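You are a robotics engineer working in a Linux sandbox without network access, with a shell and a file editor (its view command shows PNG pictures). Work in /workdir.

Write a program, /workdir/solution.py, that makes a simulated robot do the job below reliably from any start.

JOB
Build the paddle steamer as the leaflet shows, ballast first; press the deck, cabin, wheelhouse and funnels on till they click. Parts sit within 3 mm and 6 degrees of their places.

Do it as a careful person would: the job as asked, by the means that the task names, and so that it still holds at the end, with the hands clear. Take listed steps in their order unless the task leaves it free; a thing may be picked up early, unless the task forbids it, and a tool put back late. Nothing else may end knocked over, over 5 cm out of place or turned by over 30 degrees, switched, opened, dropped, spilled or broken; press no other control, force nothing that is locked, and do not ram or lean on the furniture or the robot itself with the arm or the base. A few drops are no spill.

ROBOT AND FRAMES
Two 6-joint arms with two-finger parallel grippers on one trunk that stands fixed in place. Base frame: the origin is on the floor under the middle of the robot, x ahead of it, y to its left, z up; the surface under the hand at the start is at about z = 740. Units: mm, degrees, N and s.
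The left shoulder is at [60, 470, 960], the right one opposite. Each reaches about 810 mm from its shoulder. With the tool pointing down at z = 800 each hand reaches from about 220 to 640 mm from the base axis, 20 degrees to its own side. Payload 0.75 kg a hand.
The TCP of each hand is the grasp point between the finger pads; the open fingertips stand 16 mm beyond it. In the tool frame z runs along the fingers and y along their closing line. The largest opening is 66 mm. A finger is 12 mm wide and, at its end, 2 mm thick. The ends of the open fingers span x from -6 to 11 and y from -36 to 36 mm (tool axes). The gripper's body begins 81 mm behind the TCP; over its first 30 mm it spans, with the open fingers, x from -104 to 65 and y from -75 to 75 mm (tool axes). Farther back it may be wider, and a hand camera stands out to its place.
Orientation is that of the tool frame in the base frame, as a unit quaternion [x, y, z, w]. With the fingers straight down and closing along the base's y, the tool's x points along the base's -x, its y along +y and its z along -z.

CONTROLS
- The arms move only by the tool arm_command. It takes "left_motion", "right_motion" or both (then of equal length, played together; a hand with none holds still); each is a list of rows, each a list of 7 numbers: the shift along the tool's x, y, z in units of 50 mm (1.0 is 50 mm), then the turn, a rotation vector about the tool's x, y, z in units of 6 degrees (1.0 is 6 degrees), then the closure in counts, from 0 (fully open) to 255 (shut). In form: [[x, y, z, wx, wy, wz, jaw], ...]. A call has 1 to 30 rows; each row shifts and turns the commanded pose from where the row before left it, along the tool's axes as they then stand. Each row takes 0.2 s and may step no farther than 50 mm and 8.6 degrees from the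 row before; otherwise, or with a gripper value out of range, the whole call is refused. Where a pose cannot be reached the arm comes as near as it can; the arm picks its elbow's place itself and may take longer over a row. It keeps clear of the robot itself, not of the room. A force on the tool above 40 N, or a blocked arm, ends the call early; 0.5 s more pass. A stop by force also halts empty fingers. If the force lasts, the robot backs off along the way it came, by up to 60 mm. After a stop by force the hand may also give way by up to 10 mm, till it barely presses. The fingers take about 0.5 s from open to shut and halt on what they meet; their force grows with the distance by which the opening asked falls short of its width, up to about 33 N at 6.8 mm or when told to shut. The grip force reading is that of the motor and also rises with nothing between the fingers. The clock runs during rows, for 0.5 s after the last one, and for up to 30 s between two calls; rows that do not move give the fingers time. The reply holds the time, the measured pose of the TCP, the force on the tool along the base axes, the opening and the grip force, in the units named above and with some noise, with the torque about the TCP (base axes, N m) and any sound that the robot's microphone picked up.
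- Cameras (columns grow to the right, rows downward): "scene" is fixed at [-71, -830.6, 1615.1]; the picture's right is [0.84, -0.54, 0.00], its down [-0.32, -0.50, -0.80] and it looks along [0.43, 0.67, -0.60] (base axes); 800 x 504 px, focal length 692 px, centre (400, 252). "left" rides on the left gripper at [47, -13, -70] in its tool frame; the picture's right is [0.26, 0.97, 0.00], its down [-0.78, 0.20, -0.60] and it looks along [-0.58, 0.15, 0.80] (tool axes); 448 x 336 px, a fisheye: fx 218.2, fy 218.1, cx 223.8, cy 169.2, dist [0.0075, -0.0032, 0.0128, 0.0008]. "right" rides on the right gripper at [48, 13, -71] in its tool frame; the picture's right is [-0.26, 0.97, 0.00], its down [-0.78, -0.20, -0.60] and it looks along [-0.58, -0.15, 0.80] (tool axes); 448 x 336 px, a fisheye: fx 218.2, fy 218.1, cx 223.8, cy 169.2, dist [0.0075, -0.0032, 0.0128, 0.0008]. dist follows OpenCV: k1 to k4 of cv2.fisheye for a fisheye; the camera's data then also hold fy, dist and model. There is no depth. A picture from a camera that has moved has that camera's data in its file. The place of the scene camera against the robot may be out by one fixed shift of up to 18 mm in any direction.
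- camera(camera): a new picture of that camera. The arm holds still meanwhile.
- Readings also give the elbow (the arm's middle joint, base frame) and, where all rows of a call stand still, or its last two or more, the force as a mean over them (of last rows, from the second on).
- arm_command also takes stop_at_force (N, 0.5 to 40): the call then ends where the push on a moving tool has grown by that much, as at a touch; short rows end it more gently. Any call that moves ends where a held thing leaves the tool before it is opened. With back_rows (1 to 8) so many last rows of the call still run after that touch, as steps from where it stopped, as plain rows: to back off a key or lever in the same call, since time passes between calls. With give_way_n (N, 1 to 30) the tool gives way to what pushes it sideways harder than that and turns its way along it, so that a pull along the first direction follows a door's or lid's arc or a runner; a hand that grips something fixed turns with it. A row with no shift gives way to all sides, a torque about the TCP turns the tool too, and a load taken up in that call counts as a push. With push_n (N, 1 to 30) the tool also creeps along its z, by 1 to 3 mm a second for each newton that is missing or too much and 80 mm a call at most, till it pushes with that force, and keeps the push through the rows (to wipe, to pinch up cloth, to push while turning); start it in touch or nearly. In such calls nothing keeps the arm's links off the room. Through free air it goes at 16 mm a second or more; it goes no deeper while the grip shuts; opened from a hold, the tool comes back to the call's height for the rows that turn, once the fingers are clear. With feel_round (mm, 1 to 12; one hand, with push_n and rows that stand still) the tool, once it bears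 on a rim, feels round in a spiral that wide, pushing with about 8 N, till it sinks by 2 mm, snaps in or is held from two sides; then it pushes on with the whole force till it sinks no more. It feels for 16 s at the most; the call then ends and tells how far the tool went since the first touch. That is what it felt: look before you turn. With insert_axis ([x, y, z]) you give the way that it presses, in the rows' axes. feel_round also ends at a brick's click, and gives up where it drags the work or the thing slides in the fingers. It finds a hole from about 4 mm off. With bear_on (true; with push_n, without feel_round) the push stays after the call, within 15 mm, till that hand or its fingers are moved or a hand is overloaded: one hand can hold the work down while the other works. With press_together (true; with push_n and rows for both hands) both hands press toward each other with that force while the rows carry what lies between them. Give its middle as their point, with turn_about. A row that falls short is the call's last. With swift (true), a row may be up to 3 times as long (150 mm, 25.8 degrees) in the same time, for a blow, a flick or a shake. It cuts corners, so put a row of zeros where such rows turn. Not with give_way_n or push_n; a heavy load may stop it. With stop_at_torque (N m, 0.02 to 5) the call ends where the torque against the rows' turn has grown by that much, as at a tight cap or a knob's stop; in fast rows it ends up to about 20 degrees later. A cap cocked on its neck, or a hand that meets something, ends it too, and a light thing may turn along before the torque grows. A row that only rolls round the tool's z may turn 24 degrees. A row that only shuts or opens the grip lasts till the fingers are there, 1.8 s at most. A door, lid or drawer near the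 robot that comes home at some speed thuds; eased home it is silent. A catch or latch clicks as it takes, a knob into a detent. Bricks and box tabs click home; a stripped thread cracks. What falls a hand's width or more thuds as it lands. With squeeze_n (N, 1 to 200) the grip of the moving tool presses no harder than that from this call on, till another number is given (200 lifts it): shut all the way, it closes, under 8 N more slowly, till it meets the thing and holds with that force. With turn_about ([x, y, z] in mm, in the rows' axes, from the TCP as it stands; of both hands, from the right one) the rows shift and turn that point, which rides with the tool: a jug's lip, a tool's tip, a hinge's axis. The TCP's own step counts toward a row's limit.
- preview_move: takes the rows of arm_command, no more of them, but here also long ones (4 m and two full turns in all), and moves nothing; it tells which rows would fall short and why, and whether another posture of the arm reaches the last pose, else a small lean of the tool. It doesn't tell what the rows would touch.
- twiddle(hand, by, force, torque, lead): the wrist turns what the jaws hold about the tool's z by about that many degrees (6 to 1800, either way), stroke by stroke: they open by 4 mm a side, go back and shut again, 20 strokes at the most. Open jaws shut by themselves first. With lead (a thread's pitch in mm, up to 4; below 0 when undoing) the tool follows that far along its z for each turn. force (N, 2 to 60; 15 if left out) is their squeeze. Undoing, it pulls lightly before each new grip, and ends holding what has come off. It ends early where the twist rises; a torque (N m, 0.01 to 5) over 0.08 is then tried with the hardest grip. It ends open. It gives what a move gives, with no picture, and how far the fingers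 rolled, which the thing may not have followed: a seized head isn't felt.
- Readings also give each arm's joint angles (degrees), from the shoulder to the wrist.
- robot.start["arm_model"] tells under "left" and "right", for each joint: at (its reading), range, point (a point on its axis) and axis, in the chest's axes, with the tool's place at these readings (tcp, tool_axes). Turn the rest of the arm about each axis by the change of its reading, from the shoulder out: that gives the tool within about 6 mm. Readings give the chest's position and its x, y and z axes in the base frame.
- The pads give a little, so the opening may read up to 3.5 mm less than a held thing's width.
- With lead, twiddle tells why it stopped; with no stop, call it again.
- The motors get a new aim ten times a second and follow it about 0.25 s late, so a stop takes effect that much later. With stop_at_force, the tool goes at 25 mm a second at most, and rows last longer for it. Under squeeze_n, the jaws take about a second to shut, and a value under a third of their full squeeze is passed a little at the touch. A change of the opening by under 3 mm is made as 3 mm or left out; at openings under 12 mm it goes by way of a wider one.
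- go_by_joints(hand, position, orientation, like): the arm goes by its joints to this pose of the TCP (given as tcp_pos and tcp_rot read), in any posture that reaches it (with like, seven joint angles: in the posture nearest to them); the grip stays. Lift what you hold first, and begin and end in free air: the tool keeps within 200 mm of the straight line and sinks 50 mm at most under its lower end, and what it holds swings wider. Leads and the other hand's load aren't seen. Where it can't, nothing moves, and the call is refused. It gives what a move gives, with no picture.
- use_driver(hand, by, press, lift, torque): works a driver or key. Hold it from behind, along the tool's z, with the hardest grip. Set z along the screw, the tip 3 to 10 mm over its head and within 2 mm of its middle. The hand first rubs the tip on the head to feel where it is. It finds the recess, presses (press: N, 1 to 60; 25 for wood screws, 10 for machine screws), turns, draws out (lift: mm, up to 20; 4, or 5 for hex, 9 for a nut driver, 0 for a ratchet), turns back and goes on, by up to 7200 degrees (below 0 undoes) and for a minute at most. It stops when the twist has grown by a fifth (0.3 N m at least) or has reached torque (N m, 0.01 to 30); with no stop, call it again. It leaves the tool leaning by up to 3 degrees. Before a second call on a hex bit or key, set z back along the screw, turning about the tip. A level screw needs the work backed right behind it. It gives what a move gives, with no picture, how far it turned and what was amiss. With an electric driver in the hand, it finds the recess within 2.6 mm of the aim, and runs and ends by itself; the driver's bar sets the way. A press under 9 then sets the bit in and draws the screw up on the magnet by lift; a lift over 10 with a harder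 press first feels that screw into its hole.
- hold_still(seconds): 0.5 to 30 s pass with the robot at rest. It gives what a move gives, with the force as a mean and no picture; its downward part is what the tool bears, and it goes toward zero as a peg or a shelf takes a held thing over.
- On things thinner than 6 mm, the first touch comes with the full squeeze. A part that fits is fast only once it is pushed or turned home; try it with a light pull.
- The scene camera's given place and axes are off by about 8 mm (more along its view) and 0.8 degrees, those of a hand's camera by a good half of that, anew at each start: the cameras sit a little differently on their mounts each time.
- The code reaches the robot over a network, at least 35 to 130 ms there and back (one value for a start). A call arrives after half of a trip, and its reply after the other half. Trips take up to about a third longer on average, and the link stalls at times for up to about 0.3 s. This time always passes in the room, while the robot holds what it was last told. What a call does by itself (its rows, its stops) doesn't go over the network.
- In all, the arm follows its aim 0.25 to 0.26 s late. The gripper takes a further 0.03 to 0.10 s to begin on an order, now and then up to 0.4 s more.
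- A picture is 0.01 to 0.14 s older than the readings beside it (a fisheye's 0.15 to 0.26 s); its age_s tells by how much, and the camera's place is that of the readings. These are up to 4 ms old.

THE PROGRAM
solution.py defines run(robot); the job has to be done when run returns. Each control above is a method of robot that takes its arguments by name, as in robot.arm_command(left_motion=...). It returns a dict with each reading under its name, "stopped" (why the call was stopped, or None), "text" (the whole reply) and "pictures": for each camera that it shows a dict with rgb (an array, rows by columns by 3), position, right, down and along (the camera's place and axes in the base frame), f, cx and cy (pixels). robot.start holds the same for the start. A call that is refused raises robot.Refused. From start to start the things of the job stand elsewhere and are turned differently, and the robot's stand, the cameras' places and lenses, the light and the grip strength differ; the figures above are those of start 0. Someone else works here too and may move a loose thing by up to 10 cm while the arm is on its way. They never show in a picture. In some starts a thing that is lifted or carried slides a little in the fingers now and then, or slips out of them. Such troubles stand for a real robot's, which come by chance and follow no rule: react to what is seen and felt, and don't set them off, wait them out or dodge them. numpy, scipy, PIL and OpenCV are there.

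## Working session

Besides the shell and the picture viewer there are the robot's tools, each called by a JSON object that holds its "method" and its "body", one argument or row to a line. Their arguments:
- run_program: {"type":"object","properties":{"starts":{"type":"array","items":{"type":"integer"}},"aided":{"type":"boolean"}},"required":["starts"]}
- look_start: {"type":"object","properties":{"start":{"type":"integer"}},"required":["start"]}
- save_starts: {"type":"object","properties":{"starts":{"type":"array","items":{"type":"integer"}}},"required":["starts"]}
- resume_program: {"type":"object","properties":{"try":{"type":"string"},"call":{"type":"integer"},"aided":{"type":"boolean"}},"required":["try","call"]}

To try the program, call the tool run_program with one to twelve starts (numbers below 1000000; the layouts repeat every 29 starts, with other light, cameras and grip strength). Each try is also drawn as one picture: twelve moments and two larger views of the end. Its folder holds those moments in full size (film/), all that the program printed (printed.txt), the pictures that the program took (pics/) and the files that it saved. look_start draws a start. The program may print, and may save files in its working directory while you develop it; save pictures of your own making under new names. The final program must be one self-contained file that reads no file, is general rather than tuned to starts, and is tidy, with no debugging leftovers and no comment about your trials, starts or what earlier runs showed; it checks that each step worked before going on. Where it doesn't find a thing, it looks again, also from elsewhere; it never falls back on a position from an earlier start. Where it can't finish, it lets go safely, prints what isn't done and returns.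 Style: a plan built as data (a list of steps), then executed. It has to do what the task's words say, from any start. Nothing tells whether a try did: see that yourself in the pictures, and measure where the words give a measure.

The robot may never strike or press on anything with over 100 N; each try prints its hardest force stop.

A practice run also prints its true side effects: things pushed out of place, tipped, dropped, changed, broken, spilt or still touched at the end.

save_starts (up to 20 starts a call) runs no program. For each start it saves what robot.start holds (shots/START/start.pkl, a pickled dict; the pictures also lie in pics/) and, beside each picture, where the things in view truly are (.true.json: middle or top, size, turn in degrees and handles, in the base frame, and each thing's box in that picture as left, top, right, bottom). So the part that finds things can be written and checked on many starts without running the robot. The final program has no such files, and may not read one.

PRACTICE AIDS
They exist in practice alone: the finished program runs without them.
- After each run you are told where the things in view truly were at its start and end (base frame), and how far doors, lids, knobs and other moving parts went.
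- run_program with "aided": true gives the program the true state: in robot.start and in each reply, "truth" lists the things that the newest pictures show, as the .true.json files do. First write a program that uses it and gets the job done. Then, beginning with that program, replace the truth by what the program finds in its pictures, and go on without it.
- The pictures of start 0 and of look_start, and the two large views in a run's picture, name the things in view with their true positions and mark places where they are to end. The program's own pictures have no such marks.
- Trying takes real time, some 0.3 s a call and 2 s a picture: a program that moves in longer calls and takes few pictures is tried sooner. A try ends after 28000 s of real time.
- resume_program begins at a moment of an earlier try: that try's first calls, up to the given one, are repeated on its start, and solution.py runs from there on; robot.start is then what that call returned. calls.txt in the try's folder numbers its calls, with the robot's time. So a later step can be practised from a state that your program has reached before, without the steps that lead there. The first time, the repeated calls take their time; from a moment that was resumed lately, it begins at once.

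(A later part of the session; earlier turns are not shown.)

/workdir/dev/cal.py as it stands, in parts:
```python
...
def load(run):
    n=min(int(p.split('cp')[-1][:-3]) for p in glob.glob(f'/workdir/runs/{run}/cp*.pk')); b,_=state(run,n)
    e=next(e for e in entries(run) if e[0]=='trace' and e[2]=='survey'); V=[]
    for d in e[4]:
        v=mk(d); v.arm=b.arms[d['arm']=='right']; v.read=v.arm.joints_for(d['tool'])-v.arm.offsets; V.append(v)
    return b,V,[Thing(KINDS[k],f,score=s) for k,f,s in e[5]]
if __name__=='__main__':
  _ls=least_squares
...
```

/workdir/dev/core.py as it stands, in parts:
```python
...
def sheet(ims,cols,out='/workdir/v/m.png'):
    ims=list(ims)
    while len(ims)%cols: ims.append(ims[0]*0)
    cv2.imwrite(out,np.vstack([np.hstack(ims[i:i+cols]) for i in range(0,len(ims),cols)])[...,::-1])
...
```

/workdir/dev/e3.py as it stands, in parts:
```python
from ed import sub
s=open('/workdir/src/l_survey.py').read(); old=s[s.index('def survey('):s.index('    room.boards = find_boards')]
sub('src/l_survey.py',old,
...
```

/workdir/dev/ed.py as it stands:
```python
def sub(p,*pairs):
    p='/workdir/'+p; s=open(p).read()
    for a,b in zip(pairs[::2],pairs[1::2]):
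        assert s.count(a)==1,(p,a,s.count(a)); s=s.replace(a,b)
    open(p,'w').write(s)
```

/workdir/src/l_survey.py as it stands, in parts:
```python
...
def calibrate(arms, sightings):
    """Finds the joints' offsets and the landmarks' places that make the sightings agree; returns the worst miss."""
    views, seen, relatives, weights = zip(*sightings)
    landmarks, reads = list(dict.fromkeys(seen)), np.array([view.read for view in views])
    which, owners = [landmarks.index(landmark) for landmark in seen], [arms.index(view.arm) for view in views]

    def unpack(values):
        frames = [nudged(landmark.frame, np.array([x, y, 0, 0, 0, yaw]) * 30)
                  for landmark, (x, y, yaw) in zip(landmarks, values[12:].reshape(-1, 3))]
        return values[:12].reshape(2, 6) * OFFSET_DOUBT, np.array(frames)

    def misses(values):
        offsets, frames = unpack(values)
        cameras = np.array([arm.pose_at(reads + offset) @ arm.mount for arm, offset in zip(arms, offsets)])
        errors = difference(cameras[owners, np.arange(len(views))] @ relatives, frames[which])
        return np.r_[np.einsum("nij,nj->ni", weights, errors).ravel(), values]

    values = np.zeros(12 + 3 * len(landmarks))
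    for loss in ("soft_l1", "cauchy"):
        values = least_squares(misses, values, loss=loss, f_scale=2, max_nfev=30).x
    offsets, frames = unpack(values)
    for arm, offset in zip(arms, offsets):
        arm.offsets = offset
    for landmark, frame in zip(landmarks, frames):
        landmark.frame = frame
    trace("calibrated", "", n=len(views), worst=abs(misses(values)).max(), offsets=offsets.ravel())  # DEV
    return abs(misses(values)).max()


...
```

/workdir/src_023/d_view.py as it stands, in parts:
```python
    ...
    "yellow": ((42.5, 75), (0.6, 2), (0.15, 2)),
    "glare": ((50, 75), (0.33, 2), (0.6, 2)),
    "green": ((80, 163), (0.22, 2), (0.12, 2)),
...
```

```bash
cd /workdir/dev; export OMP_NUM_THREADS=1 OPENBLAS_NUM_THREADS=1; cat > px2.py <<'EOF'
from core import *
import glob
D=[(os.path.basename(p)[:-3],*r) for p in sorted(glob.glob('px/*.pk')) for r in pickle.load(open(p,'rb'))]
def like(hsv,paint):
    v=object.__new__(View); v.hsv=tuple(hsv.T[:,None].astype('f4')); v.maps={}; return v.like(paint)[0]
def hist(H,ax,rng,title,paints=(),n=330):
    x=H[:,ax[0]]; 
    if ax[0]==0: x=(x-rng[0][0])%360+rng[0][0]
    h=np.histogram2d(H[:,ax[1]],x,110,[rng[1],rng[0]])[0][::-1]; h=np.log1p(h/len(H)*3e4); im=cv2.applyColorMap((255*h/h.max()).astype('u1'),cv2.COLORMAP_INFERNO)[...,::-1]
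    im=cv2.resize(im,(n,n),interpolation=cv2.INTER_NEAREST); gx,gy=np.meshgrid(np.linspace(*rng[0],n),np.linspace(*rng[1],n)[::-1]); G=np.tile(np.median(H,0),(n*n,1)); G[:,ax[0]]=gx.ravel(); G[:,ax[1]]=gy.ravel()
    for p,c in zip(paints,((0,255,0),(0,255,255))):
        m=(like(G,p).reshape(n,n)>0.5).astype('u1'); cv2.drawContours(im,cv2.findContours(m,cv2.RETR_LIST,cv2.CHAIN_APPROX_NONE)[0],-1,c)
    for t in np.linspace(0,1,6)[:-1]:
        cv2.putText(im,f'|{rng[0][0]+t*np.ptp(rng[0]):.3g}',(int(t*n)-1,n-3),0,.35,(255,255,255)); cv2.putText(im,f'_{rng[1][0]+t*np.ptp(rng[1]):.2g}',(0,int(n-t*n)-2),0,.35,(255,255,255))
    cv2.putText(im,title,(40,14),0,.45,(255,255,255)); return im
def pix(paint,kind=None): return np.vstack([d[5] for d in D if d[4]==paint and kind in (None,d[3])])
if __name__=='__main__':
    for kind,paint in sorted({(d[3],d[4]) for d in D}):
        if paint in ('wood','board','buoy'): continue
        R=[(like(d[5],paint).mean(),d[0],d[1],d[2]) for d in D if d[3:5]==(kind,paint)]; R.sort(); a=np.array([r[0] for r in R])
        print(f'{kind:11}{paint:7}',len(a),np.percentile(a,[0,2,10,50]),'wood %.2f board %.2f'%(like(pix('wood'),paint).mean(),like(pix('board'),paint).mean()),[(r[1][:3]+r[1][9:],r[2],r[3]) for r in R[:3]])
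    ims=[hist(pix(p,k),ax,r,f'{k} {p}',['yellow']) for ax,r in (((0,1),((20,70),(0,1))),((2,1),((0,1.25),(0,1)))) for k,p in (('funnel','yellow'),('wheel','yellow'),(None,'wood'),('funnel','wood'),('deck','tan'))]
    sheet(ims,5)
EOF
python px2.py
```

```text
ballast    steel   259 [0.63 0.87 0.94 0.99] wood 0.00 board 0.00 [('02357', 215, 'last'), ('02438', 267, 'find'), ('02331', 153, 'check')]
barrel     green   408 [0.   0.36 0.94 1.  ] wood 0.00 board 0.00 [('0194', 103, 'find'), ('02429', 694, 'check'), ('02438', 862, 'check')]
barrel     hoop    27 [0.17 0.22 0.56 0.99] wood 0.00 board 0.02 [('02032', 93, 'find'), ('01610', 339, 'find'), ('01610', 305, 'find')]
cabin      glass   16 [0.77 0.77 0.81 0.93] wood 0.00 board 1.00 [('02440', 80, 'find'), ('02440', 394, 'find'), ('02354', 78, 'find')]
cabin      white   106 [0.93 0.96 0.97 1.  ] wood 0.02 board 0.00 [('0163', 426, 'find'), ('01616', 370, 'find'), ('0195', 83, 'find')]
deck       tan     181 [0.8  0.93 0.97 0.99] wood 1.00 board 0.00 [('02354', 262, 'find'), ('02438', 323, 'last'), ('02048', 237, 'last')]
funnel     yellow  466 [0.17 0.51 0.72 0.95] wood 0.00 board 0.00 [('02436', 662, 'find'), ('02436', 612, 'find'), ('02436', 559, 'find')]
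funnel top black   346 [0.56 0.69 0.83 0.97] wood 0.01 board 0.00 [('02434', 106, 'find'), ('02032', 613, 'find'), ('01913', 101, 'find')]
hull       red     138 [0.8  0.95 0.98 1.  ] wood 0.00 board 0.00 [('02436', 136, 'last'), ('02437', 202, 'last'), ('02344', 200, 'find')]
mast       brown   207 [0.58 0.64 0.78 0.93] wood 0.05 board 0.00 [('0168', 653, 'find'), ('02352', 764, 'check'), ('0168', 703, 'find')]
pennant    flag    198 [0.83 0.88 0.92 1.  ] wood 0.00 board 0.00 [('02344', 798, 'check'), ('02440', 682, 'check'), ('02239', 927, 'check')]
wheel      steel   108 [0.44 0.48 0.64 0.95] wood 0.00 board 0.00 [('02429', 200, 'check'), ('01716', 221, 'check'), ('02436', 257, 'check')]
wheel      yellow  112 [0.78 0.87 0.9  0.97] wood 0.00 board 0.00 [('02438', 294, 'last'), ('02352', 237, 'last'), ('02442', 277, 'find')]
wheelhouse blue    110 [0.94 0.95 0.97 1.  ] wood 0.00 board 0.00 [('02041', 530, 'find'), ('02239', 599, 'last'), ('02440', 538, 'last')]
wheelhouse pane    50 [0.63 0.78 0.88 1.  ] wood 0.99 board 0.92 [('02437', 601, 'find'), ('02330', 563, 'find'), ('02357', 572, 'find')]
```

View /workdir/v/m.png

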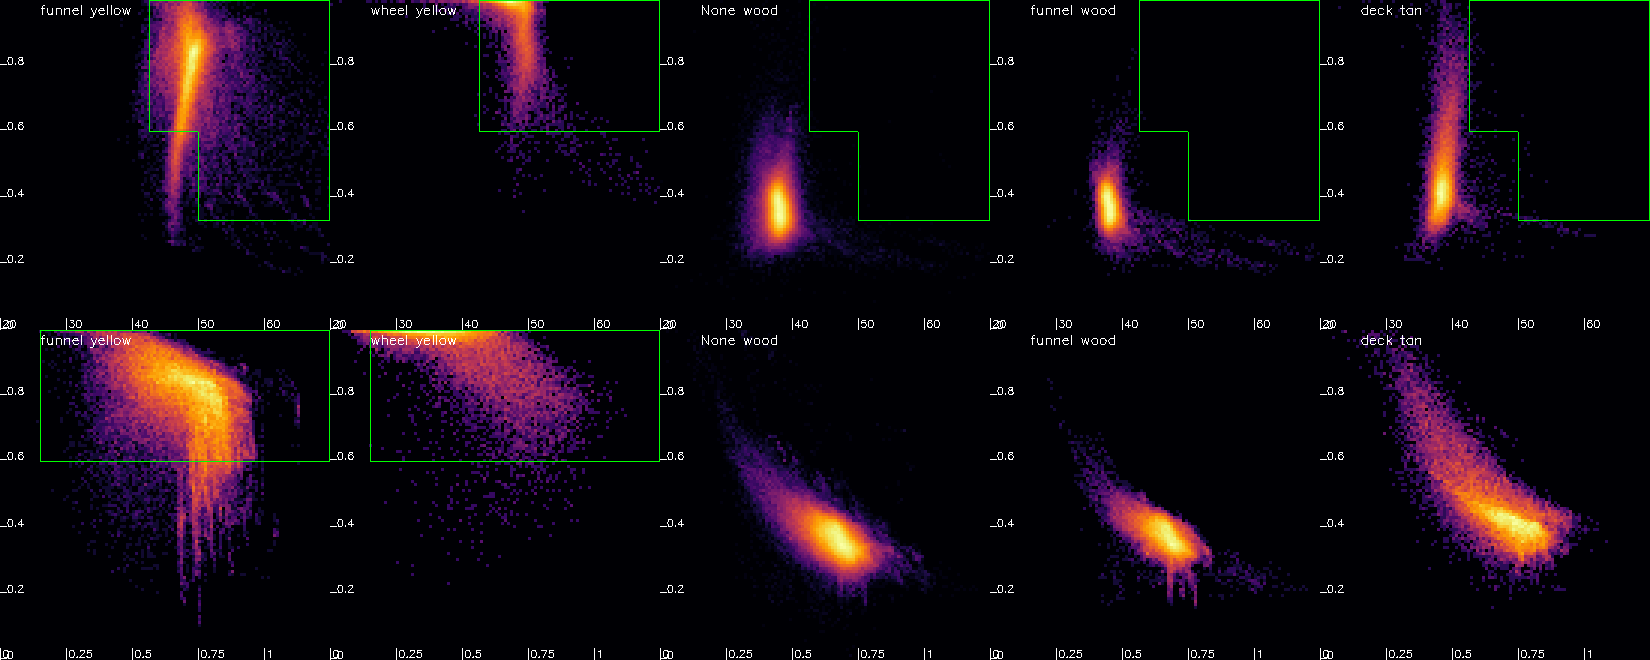

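```bash
cd /workdir/dev; export OMP_NUM_THREADS=1 OPENBLAS_NUM_THREADS=1; python - <<'EOF'
from ed import sub
sub('src/d_view.py','"glare": ((50, 75), (0.33, 2), (0.6, 2)),','"glare": ((43.5, 75), (0.35, 2), (0.58, 2)),')
sub('src/l_survey.py','''    values = np.zeros(12 + 3 * len(landmarks))
    for loss in ("soft_l1", "cauchy"):
        values = least_squares(misses, values, loss=loss, f_scale=2, max_nfev=30).x
    offsets, frames = unpack(values)
''','''    values = np.zeros(12 + 3 * len(landmarks))
    for loss in ("soft_l1", "cauchy"):
        values = least_squares(misses, values, loss=loss, f_scale=2, max_nfev=30).x
    worst, (offsets, frames) = abs(misses(values)).max(), unpack(values)
''','worst=abs(misses(values)).max()','worst=worst','    return abs(misses(values)).max()','    return worst')
EOF
python px2.py | grep yellow; cat > q7.py <<'EOF'
from px2 import *
W=[(like(d[5],'yellow').mean(),d[0],d[1]) for d in D if d[4] in('wood','tan')]; print(sorted(W)[-6:])
ims=[hist(pix(p,k),ax,r,f'{k} {p}',[q]) for ax,r in (((0,1),((-30,170),(0,1))),((2,1),((0,1.25),(0,1)))) for k,p,q in (('mast','brown','brown'),('funnel top','black','black'),('barrel','green','green'),('pennant','flag','flag'),(None,'buoy','orange'),(None,'board','black'))]
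sheet(ims,6)
EOF
python q7.py
```

```text
funnel     yellow  466 [0.64 0.82 0.91 0.99] wood 0.00 board 0.00 [('02048', 490, 'last'), ('02048', 486, 'find'), ('02048', 486, 'find')]
wheel      yellow  112 [0.78 0.87 0.91 0.98] wood 0.00 board 0.00 [('02438', 294, 'last'), ('02442', 277, 'find'), ('01610', 158, 'find')]
[(np.float32(0.12723583), '023_start54', 262), (np.float32(0.13159716), '020_start48', 234), (np.float32(0.14656946), '020_start39', 212), (np.float32(0.1659133), '020_start39', 212), (np.float32(0.1716417), '019_start5', 77), (np.float32(0.1830086), '023_start54', 262)]
```

View /workdir/v/m.png

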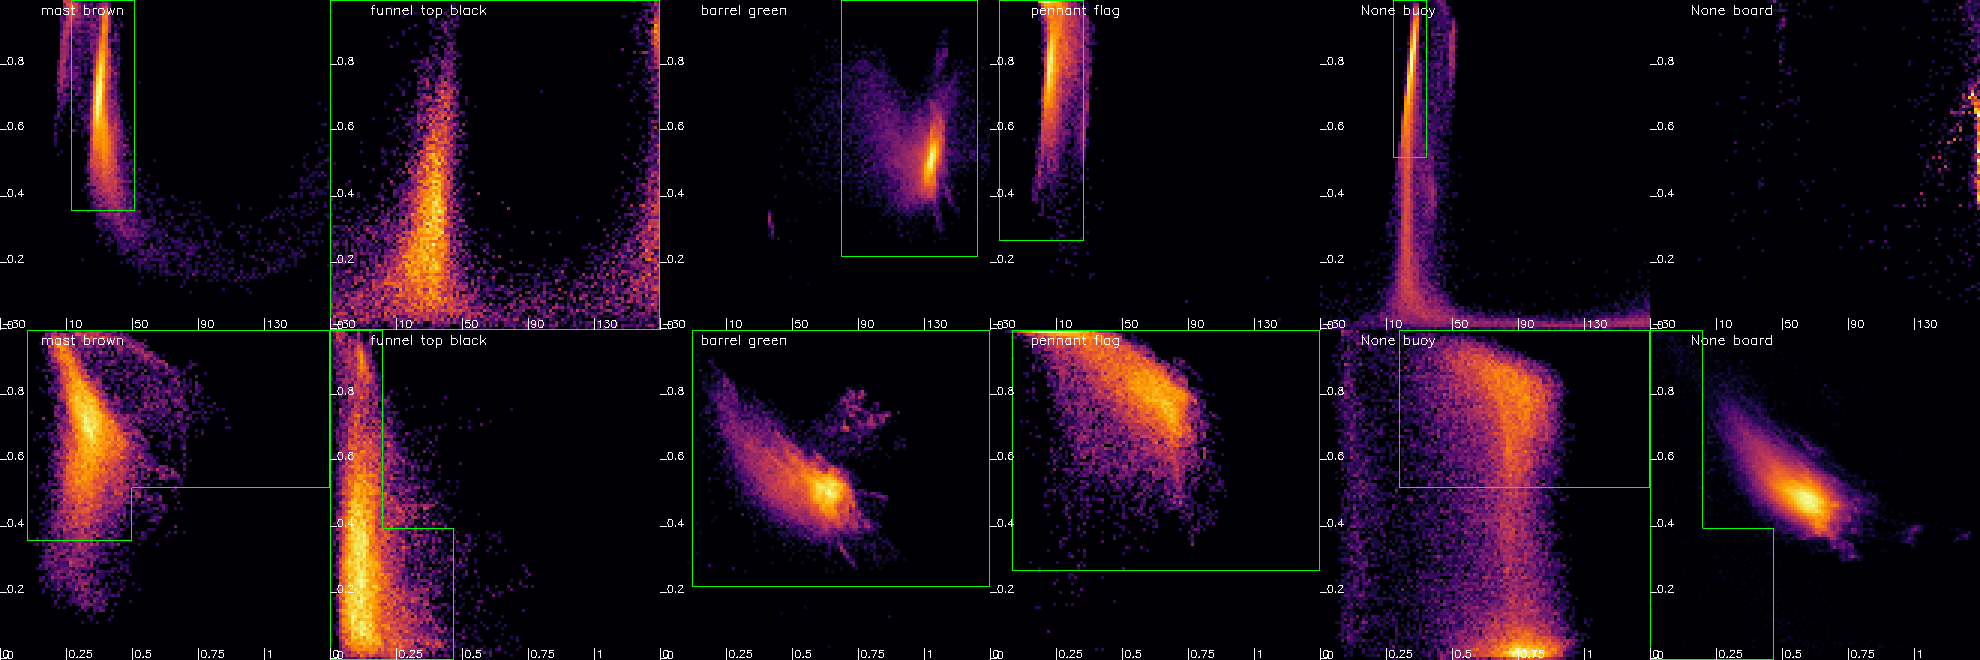

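```bash
cd /workdir; ls; wc -l src/*.py; ls runs | tail -12; cat dev/cp.py
```

```text
allt.pkl
build.py
dev
mont.py
pics
resume.txt
runs
shots
solution.py
src
src_016
src_020
src_023
start0
tab.py
v
    91 src/a_geom.py
   109 src/b_shape.py
   148 src/c_parts.py
   255 src/d_view.py
    69 src/e_fit.py
    58 src/f_search.py
   210 src/g_arm.py
   129 src/h_room.py
   137 src/j_scan.py
    75 src/k_ways.py
   178 src/l_survey.py
   202 src/m_grips.py
    48 src/n_plan.py
   413 src/o_build.py
  2122 total
023_start52
023_start54
023_start56
023_start57
024_start29
024_start33
024_start34
024_start36
024_start37
024_start38
024_start40
024_start42
"""cp.py RUN N kind: what the grips cost at a checkpoint"""
from tv import *
from fake import Fake
import core
def state(run,n):
    src=open('hook.py').read(); exec(src[src.index('def _load'):src.index('class _Proxy')],vars(core))
    st,name=pickle.load(open(f'/workdir/runs/{run}/cp{n}.pk','rb')); b=core._load(st,None,{}); return b,next(s for s in PLAN if s.name==name)
def report(b,step,thing):
    room=b.room; goal=b.fitted[step.on].frame@step.place; r=Route(room,b.arms,thing,goal,True)
    for arm in b.arms:
        c=effort(room,arm,thing.frame@r.twins,r.grips.frames,r.grips.widths+10,r.near(thing.frame)).min(0)
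        for p in PINCHES[thing.kind.name][:6]:
            m=np.array([q is p for q in r.grips.pinches]); print('   ',arm.name,p.centre,p.axis,m.sum(),'here %.1f onward %.1f total %.1f'%(c[m].min(),r.onward[arm][m].min(),(c+r.onward[arm])[m].min()))
    return r
if __name__=='__main__':
    b,step=state(sys.argv[1],int(sys.argv[2]))
    print([(t.kind.name,t.middle.round(),round(t.score,2)) for t in b.room.loose])
    for t in b.room.lying(KINDS[step.kind]): print(t.frame); report(b,step,t)
```

```bash
cd /workdir; cat src/m_grips.py src/n_plan.py
```

```text
# ---------------------------------------------------------------- how to take hold of the parts

PAD = np.array([3.4, 0, 16])        # the middle of the fingertips, in the tool's axes
TRIES = 4                           # how often a part is offered up before it is gripped anew
REGRIP = 2.5                        # what it costs to put a part down and take it again
MAKESHIFTS = ((0, 0), (0, 2), (10, 0), (10, 2), (20, 0), (0, 4), (20, 3))     # how far a grip may be askew, and short
PITCHES = [start + step for start in range(0, 360, 90) for step in (*np.arange(0, 90, 7.5), 41.5, 48.5)]
UNSTEADY = {("mast", UPRIGHT), ("wheel", (30, 0, 0))}      # no part is put down like this


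@dataclass
class Pinch:
    """A line along which the fingers can close on a part."""
    centre: tuple
    axis: np.ndarray
    width: float
    depth: float = 5        # how far the fingertips reach beyond the line
    cost: float = 0
    rough: bool = False     # good enough to move the part on the table, not to fit it


def wall_pinches():
    middle = inset(OUTLINE, 1.75)
    walls = [(a + (b - a) * share, unit(b - a)) for a, b in zip(middle, np.roll(middle, -1, 0))
             for share in ((0.1, 0.25, 0.5, 0.75, 0.9) if np.linalg.norm(b - a) > 100 else (0.5,))]
    return [Pinch((*at, RIM - 9), np.cross(Z, [*along, 0]), 3.5, 6, np.linalg.norm(at + [15, 0]) / 30 - 1.4) for at, along in walls]


def all_round(centre, *details):
    return [Pinch(centre, turn(Z * yaw) @ X, *details) for yaw in range(0, 180, 15)]


PINCHES = {
    "hull": wall_pinches(),
    "ballast": [Pinch((0, 0, 15), Y, 20), Pinch((7, 0, 11), Y, 20, cost=1), Pinch((0, 0, 15), X, 30, rough=True),
                Pinch((0, 4, 11), X, 30, rough=True), Pinch((0, 5, 10), Z, 21, rough=True)],
    "wheel": [Pinch((18, 0, 0), Z, 50.6), Pinch((0, 0, 23.6), X, 52, cost=3, rough=True)],
    "deck": [Pinch((-14, 0, 8), Y, 38.3), Pinch((6, 0, 8), Y, 38.3, cost=0.6), *all_round((78, 0, 9.5), 16.2, 4, 1, True),
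             *all_round((-88, 24, 9.5), 8.6, 4, 2.5, True), *all_round((-88, -24, 9.5), 8.6, 4, 2.5, True)],
    "barrel": [Pinch((0, 0, 19), Y, 20.2)],
    "lifebuoy": [Pinch((0, 0, 4.9), Y, 30, depth=3), Pinch((0, 0, 4.9), Y, 30, 0, 2, True)],
    "cabin": [Pinch((0, 0, 17), Y, 45.5), Pinch((28, 0, 36), X, 20.3, 3, 2, True), Pinch((10, 17, 14.6), Z, ROOF, 5, 2, True),
              Pinch((10, -17, 14.6), Z, ROOF, 5, 2, True), *all_round((-4, 0, 38), 12.7, 4, 1, True)],
    "funnel": [Pinch((0, 0, 26), Y, 20), Pinch((0, 0, 22), Y, 20, 2.5, 1), Pinch((0, 0, 23), Z, 46, 0, 3, True)],
    "wheelhouse": [Pinch((0, 0, 17), Y, 37), Pinch((0, 0, 17), X, 29, cost=0.3), Pinch((0, 8, 15), Z, 30, cost=2, rough=True)],
    "mast": [Pinch((0, 0, 42), Y, 12), Pinch((0, 0, 60), Y, 12, cost=0.3), Pinch((0, 0, 52), Y, 12, 2, 1)],
    "funnel top": [Pinch((0, 0, 8.5), Y, 22, depth=4.5)],
    "pennant": [Pinch((0, 0, 13), Y, 12), Pinch((0, 0, 10.9), Z, 21.8, 3, 1, True),
                *(Pinch((0, 0, 14), turn(Z * yaw) @ X, 12, -1, 2, True) for yaw in (-34, 34))],
}


class Grips:
    """All the tool poses, in a part's axes, with which its pinches can be made."""

    def __init__(self, kind):
        frames, pinches = [], []
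        for pinch, sign, pitch in itertools.product(PINCHES[kind.name], (1, -1), PITCHES):
            y, z = sign * pinch.axis, -X if abs(pinch.axis[2]) > 0.5 else -Z
            rotation = np.c_[np.cross(y, z), y, z] @ turn(Y * pitch)
            frames.append(pose(pinch.centre + rotation @ (pinch.depth * Z - PAD), rotation))
            pinches.append(pinch)
        free = clearance(np.array(frames), np.array([pinch.width + 3 for pinch in pinches]), kind.skin) > 0
        self.frames, self.pinches = np.array(frames)[free], [pinch for pinch, ok in zip(pinches, free) if ok]
        self.widths, self.costs, self.rough = np.array([(pinch.width, pinch.cost, pinch.rough) for pinch in self.pinches]).T


def effort(room, arm, frames, grips, openings, points, fussy=1, rough=False):
    """What it costs to have the tool in each grip on a part in each of the poses; infinite where it cannot be done.

    The points are those of the things in the way; a rough reckoning takes the gripper's body for a ball.
    """
    tilt, slope = (np.degrees(np.arccos(np.clip(-frames[:, 2, :3] @ grips[:, :3, axis].T, -1, 1))) for axis in (2, 1))
    slope, result = abs(slope - 90), np.full(tilt.shape, np.inf)
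    row, column = np.nonzero((tilt < 54) & (slope < 26))
    tools = frames[row] @ grips[column]
    costs = arm.strain(tools) + arm.strain(shifted(tools, 15 * Z - 15 * tools[:, :3, 2]))
    costs += fussy * (tilt[row, column] / 50) ** 2 + (slope[row, column] / 22) ** 2
    for failed in room.failed:
        costs += 2 * np.exp(-(((tools - failed) / [0.55, 0.55, 0.55, 20]) ** 2).sum((1, 2)))
    row, column, tools, costs = (values[np.isfinite(costs)] for values in (row, column, tools, costs))
    corners = gripper_corners(tools, openings[column])
    tips, body = room.headroom(corners[:, :16]), room.headroom(corners[:, 16:])
    costs += np.where((tips > 0.4) & (body > 4), np.exp(-tips / 1.5) + 2 * np.exp(-body / 8), np.inf)
    possible = np.isfinite(costs)
    if rough:
        spare = cKDTree(points[::5]).query(apply(tools[possible], [(-20, 0, -130)])[:, 0], distance_upper_bound=130)[0]
        costs[possible] += np.maximum(130 - spare, 0) / 8
    else:
        spare = clearance(tools[possible], openings[column[possible]], points)
        costs[possible] += np.where(spare > 0.8, 3 * np.exp(-spare / 3.5), np.inf)
    result[row, column] = costs
    return result


def free_spots(room, arm, thing):
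    """Points on the bare table within the arm's reach; first those that are handy and leave a part most room."""
    spots = np.array([[x, y * arm.side, TABLE] for x in range(240, 600, 20) for y in range(0, 481, 20)], float)
    spots = spots[room.ground(spots, 20) == TABLE]
    worth = np.minimum(cKDTree(room.obstacles(thing)[:, :2]).query(spots[:, :2])[0] - thing.kind.shape.radius, 110)
    return spots[np.argsort(0.35 * abs(np.linalg.norm((spots - arm.shoulder)[:, :2], axis=1) - 360) - worth)]


def stopovers(room, arm, thing):
    """Poses in which a part can be put down to be gripped anew."""
    kind, others = thing.kind, cKDTree(room.obstacles(thing)[:, :2])
    attitudes = np.array([kind.resting(turn(Z * yaw) @ turn(rest), 0 * Z) for rest in kind.rests
                          if rest != INVERTED and (kind.name, rest) not in UNSTEADY
                          for yaw in range(0, 360 if kind.folds or rest != UPRIGHT else 1, 15 if kind.folds else 30)])
    corners = kind.shape.corners[ConvexHull(kind.shape.corners).vertices]
    outlines, taken, found = apply(attitudes, np.vstack([corners, kind.skin[::40]])), [], []
    for spot in free_spots(room, arm, thing):
        if len(taken) < 3 and all(np.linalg.norm(spot - other) > 70 for other in taken):
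            points = outlines + spot
            free = (others.query(points[..., :2])[0] > 25) & (room.ground(points, 10) == TABLE)
            free = (free & (points[..., 0] > TABLE_FROM[0] + 50) & (abs(points[..., 1]) < TABLE_TO[1] - 190)).all(1)
            if free.mean() > 0.3:
                taken.append(spot)
                found += list(shifted(attitudes[free], spot))
    return found


def present_grip(arm):
    """The grip that an arm has, as a stack of one; drawn back a little, as the fingertips may touch what the part is set on."""
    return (inverse(arm.grip) @ pose(-2 * Z))[None]


def resting_place(room, arm):
    """The easiest pose in which to leave the part that an arm holds; at worst, it is set down just as it hangs."""
    thing, opening = arm.load, np.array([arm.pinch.width + 10])
    frames = np.reshape([stop @ thing.kind.twins() for stop in stopovers(room, arm, thing)], (-1, 4, 4))
    costs = effort(room, arm, frames, present_grip(arm), opening, room.obstacles(thing))
    if np.isfinite(costs).any():
        return frames[costs.argmin()]
    frame = thing.kind.resting(DOWN @ arm.grip[:3, :3], free_spots(room, arm, thing)[0])
    return shifted(frame, -Z * min(0, room.headroom(gripper_corners(frame @ present_grip(arm), opening))[0] - 2))


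class Route:
    """The cheapest way to bring a part to its goal, putting it down on the way to grip it anew where that helps."""

    def __init__(self, room, arms, thing, goal, fitting):
        self.room, self.arms, self.thing, self.fitting = room, arms, thing, fitting
        kind = thing.kind
        self.grips, self.twins = Grips(kind), kind.twins()
        self.goals = goal @ self.twins
        self.stops = {arm: stopovers(room, arm, thing) for arm in arms}
        self.onward, self.from_stop = {}, {}
        for arm in arms:
            direct = self.at_goal(arm, self.grips.frames, self.grips.widths, self.grips.rough).min(0)
            at_stops = self.at_stops(arm, self.grips.frames, self.grips.widths).min(1)
            self.onward[arm] = direct + self.grips.costs
            for _ in range(3):
                self.from_stop[arm] = (at_stops + self.onward[arm]).min(1) + REGRIP
                by_stop = (at_stops + self.from_stop[arm][:, None]).min(0, initial=np.inf)
                self.onward[arm] = np.minimum(direct, by_stop) + self.grips.costs

    def near(self, frame):
        points = self.room.obstacles(self.thing)
        return points[np.linalg.norm(points - frame[:3, 3], axis=1) < 330]

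    def at_goal(self, arm, grips, widths, rough):
        costs = effort(self.room, arm, self.goals, grips, widths + 7, self.near(self.goals[0]), 1 + 8 * self.fitting)
        return np.where(rough * self.fitting > 0, np.inf, costs)

    def at_stops(self, arm, grips, widths):
        frames = np.reshape([stop @ self.twins for stop in self.stops[arm]], (-1, 4, 4))
        costs = effort(self.room, arm, frames, grips, widths + 10, self.room.obstacles(self.thing), rough=True)
        return costs.reshape(-1, len(self.twins), len(grips))

    def best_grip(self):
        """The arm to take the part with, the part's pose, the tool's pose in the part's axes, and the pinch.

        Where no grip is free, the fingers come a little askew or short; they square the part as they shut.
        """
        frames, points, best = self.thing.frame @ self.twins, self.near(self.thing.frame), (np.inf,)
        for askew, short in MAKESHIFTS:
            for arm, way in itertools.product(self.arms, {askew, -askew}):
                useful = np.flatnonzero(np.isfinite(self.onward[arm]))
                grips = self.grips.frames[useful] @ pose(PAD - short * Z) @ spin(Z * way) @ pose(-PAD)
                openings = self.grips.widths[useful] * (1 + askew / 100) + 10
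                costs = effort(self.room, arm, frames, grips, openings, points) + self.onward[arm][useful]
                if costs.size and costs.min() < best[0]:
                    twin, grip = np.unravel_index(costs.argmin(), costs.shape)
                    best = (costs.min(), arm, frames[twin], grips[grip], self.grips.pinches[useful[grip]])
            if np.isfinite(best[0]):
                self.cost = best[0] + 100 * (askew + short > 0)  # DEV
                return best[1:]
        raise Mishap(f"the {self.thing.kind.name} cannot be gripped where it lies")

    def best_destination(self, arm):
        """Where to bring the part as the arm holds it: a pose, and whether that is the goal."""
        grip, width = present_grip(arm), np.array([arm.pinch.width])
        direct = self.at_goal(arm, grip, width, arm.pinch.rough)[:, 0] + 100 * (arm.tries >= TRIES)
        by_stop = self.at_stops(arm, grip, width)[..., 0] + self.from_stop[arm][:, None]
        for number in np.argsort(by_stop, None)[:np.sum(by_stop < direct.min())]:
            frame = self.stops[arm][number // len(self.twins)] @ self.twins[number % len(self.twins)]
            if clearance(frame @ grip, width + 10, self.near(frame))[0] > 12:
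                return frame, False
        if np.isinf(direct.min()):
            return resting_place(self.room, arm), False
        return self.goals[direct.argmin()], True
# ---------------------------------------------------------------- the plan


@dataclass
class Step:
    name: str
    kind: str
    on: str = None          # the earlier step whose part carries this one
    at: tuple = (0, 0, 0)   # its place, in that part's axes
    entry: float = 0        # how far above that place it first meets its socket or peg
    click: bool = False
    turned: tuple = UPRIGHT
    hides: bool = False     # in the fingers, it hides the boat from the camera
    shows: bool = True      # it can still be seen on the finished boat

    @property
    def place(self):
        return pose(self.at, turn(self.turned))


PLAN = [
    Step("hull", "hull", shows=False),
    Step("fore ballast", "ballast", "hull", (BALLAST_BAYS[1], 0, FLOOR), 6.5, shows=False),
    Step("aft ballast", "ballast", "hull", (BALLAST_BAYS[0], 0, FLOOR), 6.5, shows=False),
    Step("paddle wheel", "wheel", "hull", AXLE, 17, turned=ON_SIDE),
    Step("deck", "deck", "hull", (0, 0, DECK), 7, click=True, hides=True),
    Step("port barrel", "barrel", "deck", (44, 22, 0), 6.6),
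    Step("starboard barrel", "barrel", "deck", (44, -22, 0), 6.6),
    Step("port lifebuoy", "lifebuoy", "deck", (-88, 24, 0), 16.2),
    Step("starboard lifebuoy", "lifebuoy", "deck", (-88, -24, 0), 16.2),
    Step("cabin", "cabin", "deck", (-24, 0, 0), 16, click=True),
    Step("aft funnel", "funnel", "cabin", (-31, 0, ROOF), 14.8, click=True),
    Step("fore funnel", "funnel", "cabin", (-4, 0, ROOF), 14.8, click=True),
    Step("wheelhouse", "wheelhouse", "cabin", (28, 0, ROOF), 9.3, click=True),
    Step("mast", "mast", "deck", (78, 0, 0), 16),
    Step("aft funnel top", "funnel top", "aft funnel", (0, 0, 35.6), 10.4),
    Step("fore funnel top", "funnel top", "fore funnel", (0, 0, 35.6), 10.4),
    Step("pennant", "pennant", "mast", (0, 0, 70.3), 25.7),
]


def berth(room, hull):
    """A place for the hull at which both hands reach it from above, clear of the other parts."""
    places = np.array([pose([x, y, TABLE], turn(Z * -90)) for x in range(260, 321, 10) for y in (-50, -40, -30)])
    others = cKDTree(room.obstacles(hull)[:, :2])
    outlines = apply(places, hull.kind.skin[::5])
    free = others.query(outlines[..., :2])[0].min(1) * (room.ground(outlines, 6).max(1) == TABLE)
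    return places[(np.minimum(free, 45) - 0.3 * np.linalg.norm(places[:, :2, 3] - [280, -40], axis=1)).argmax()]
```

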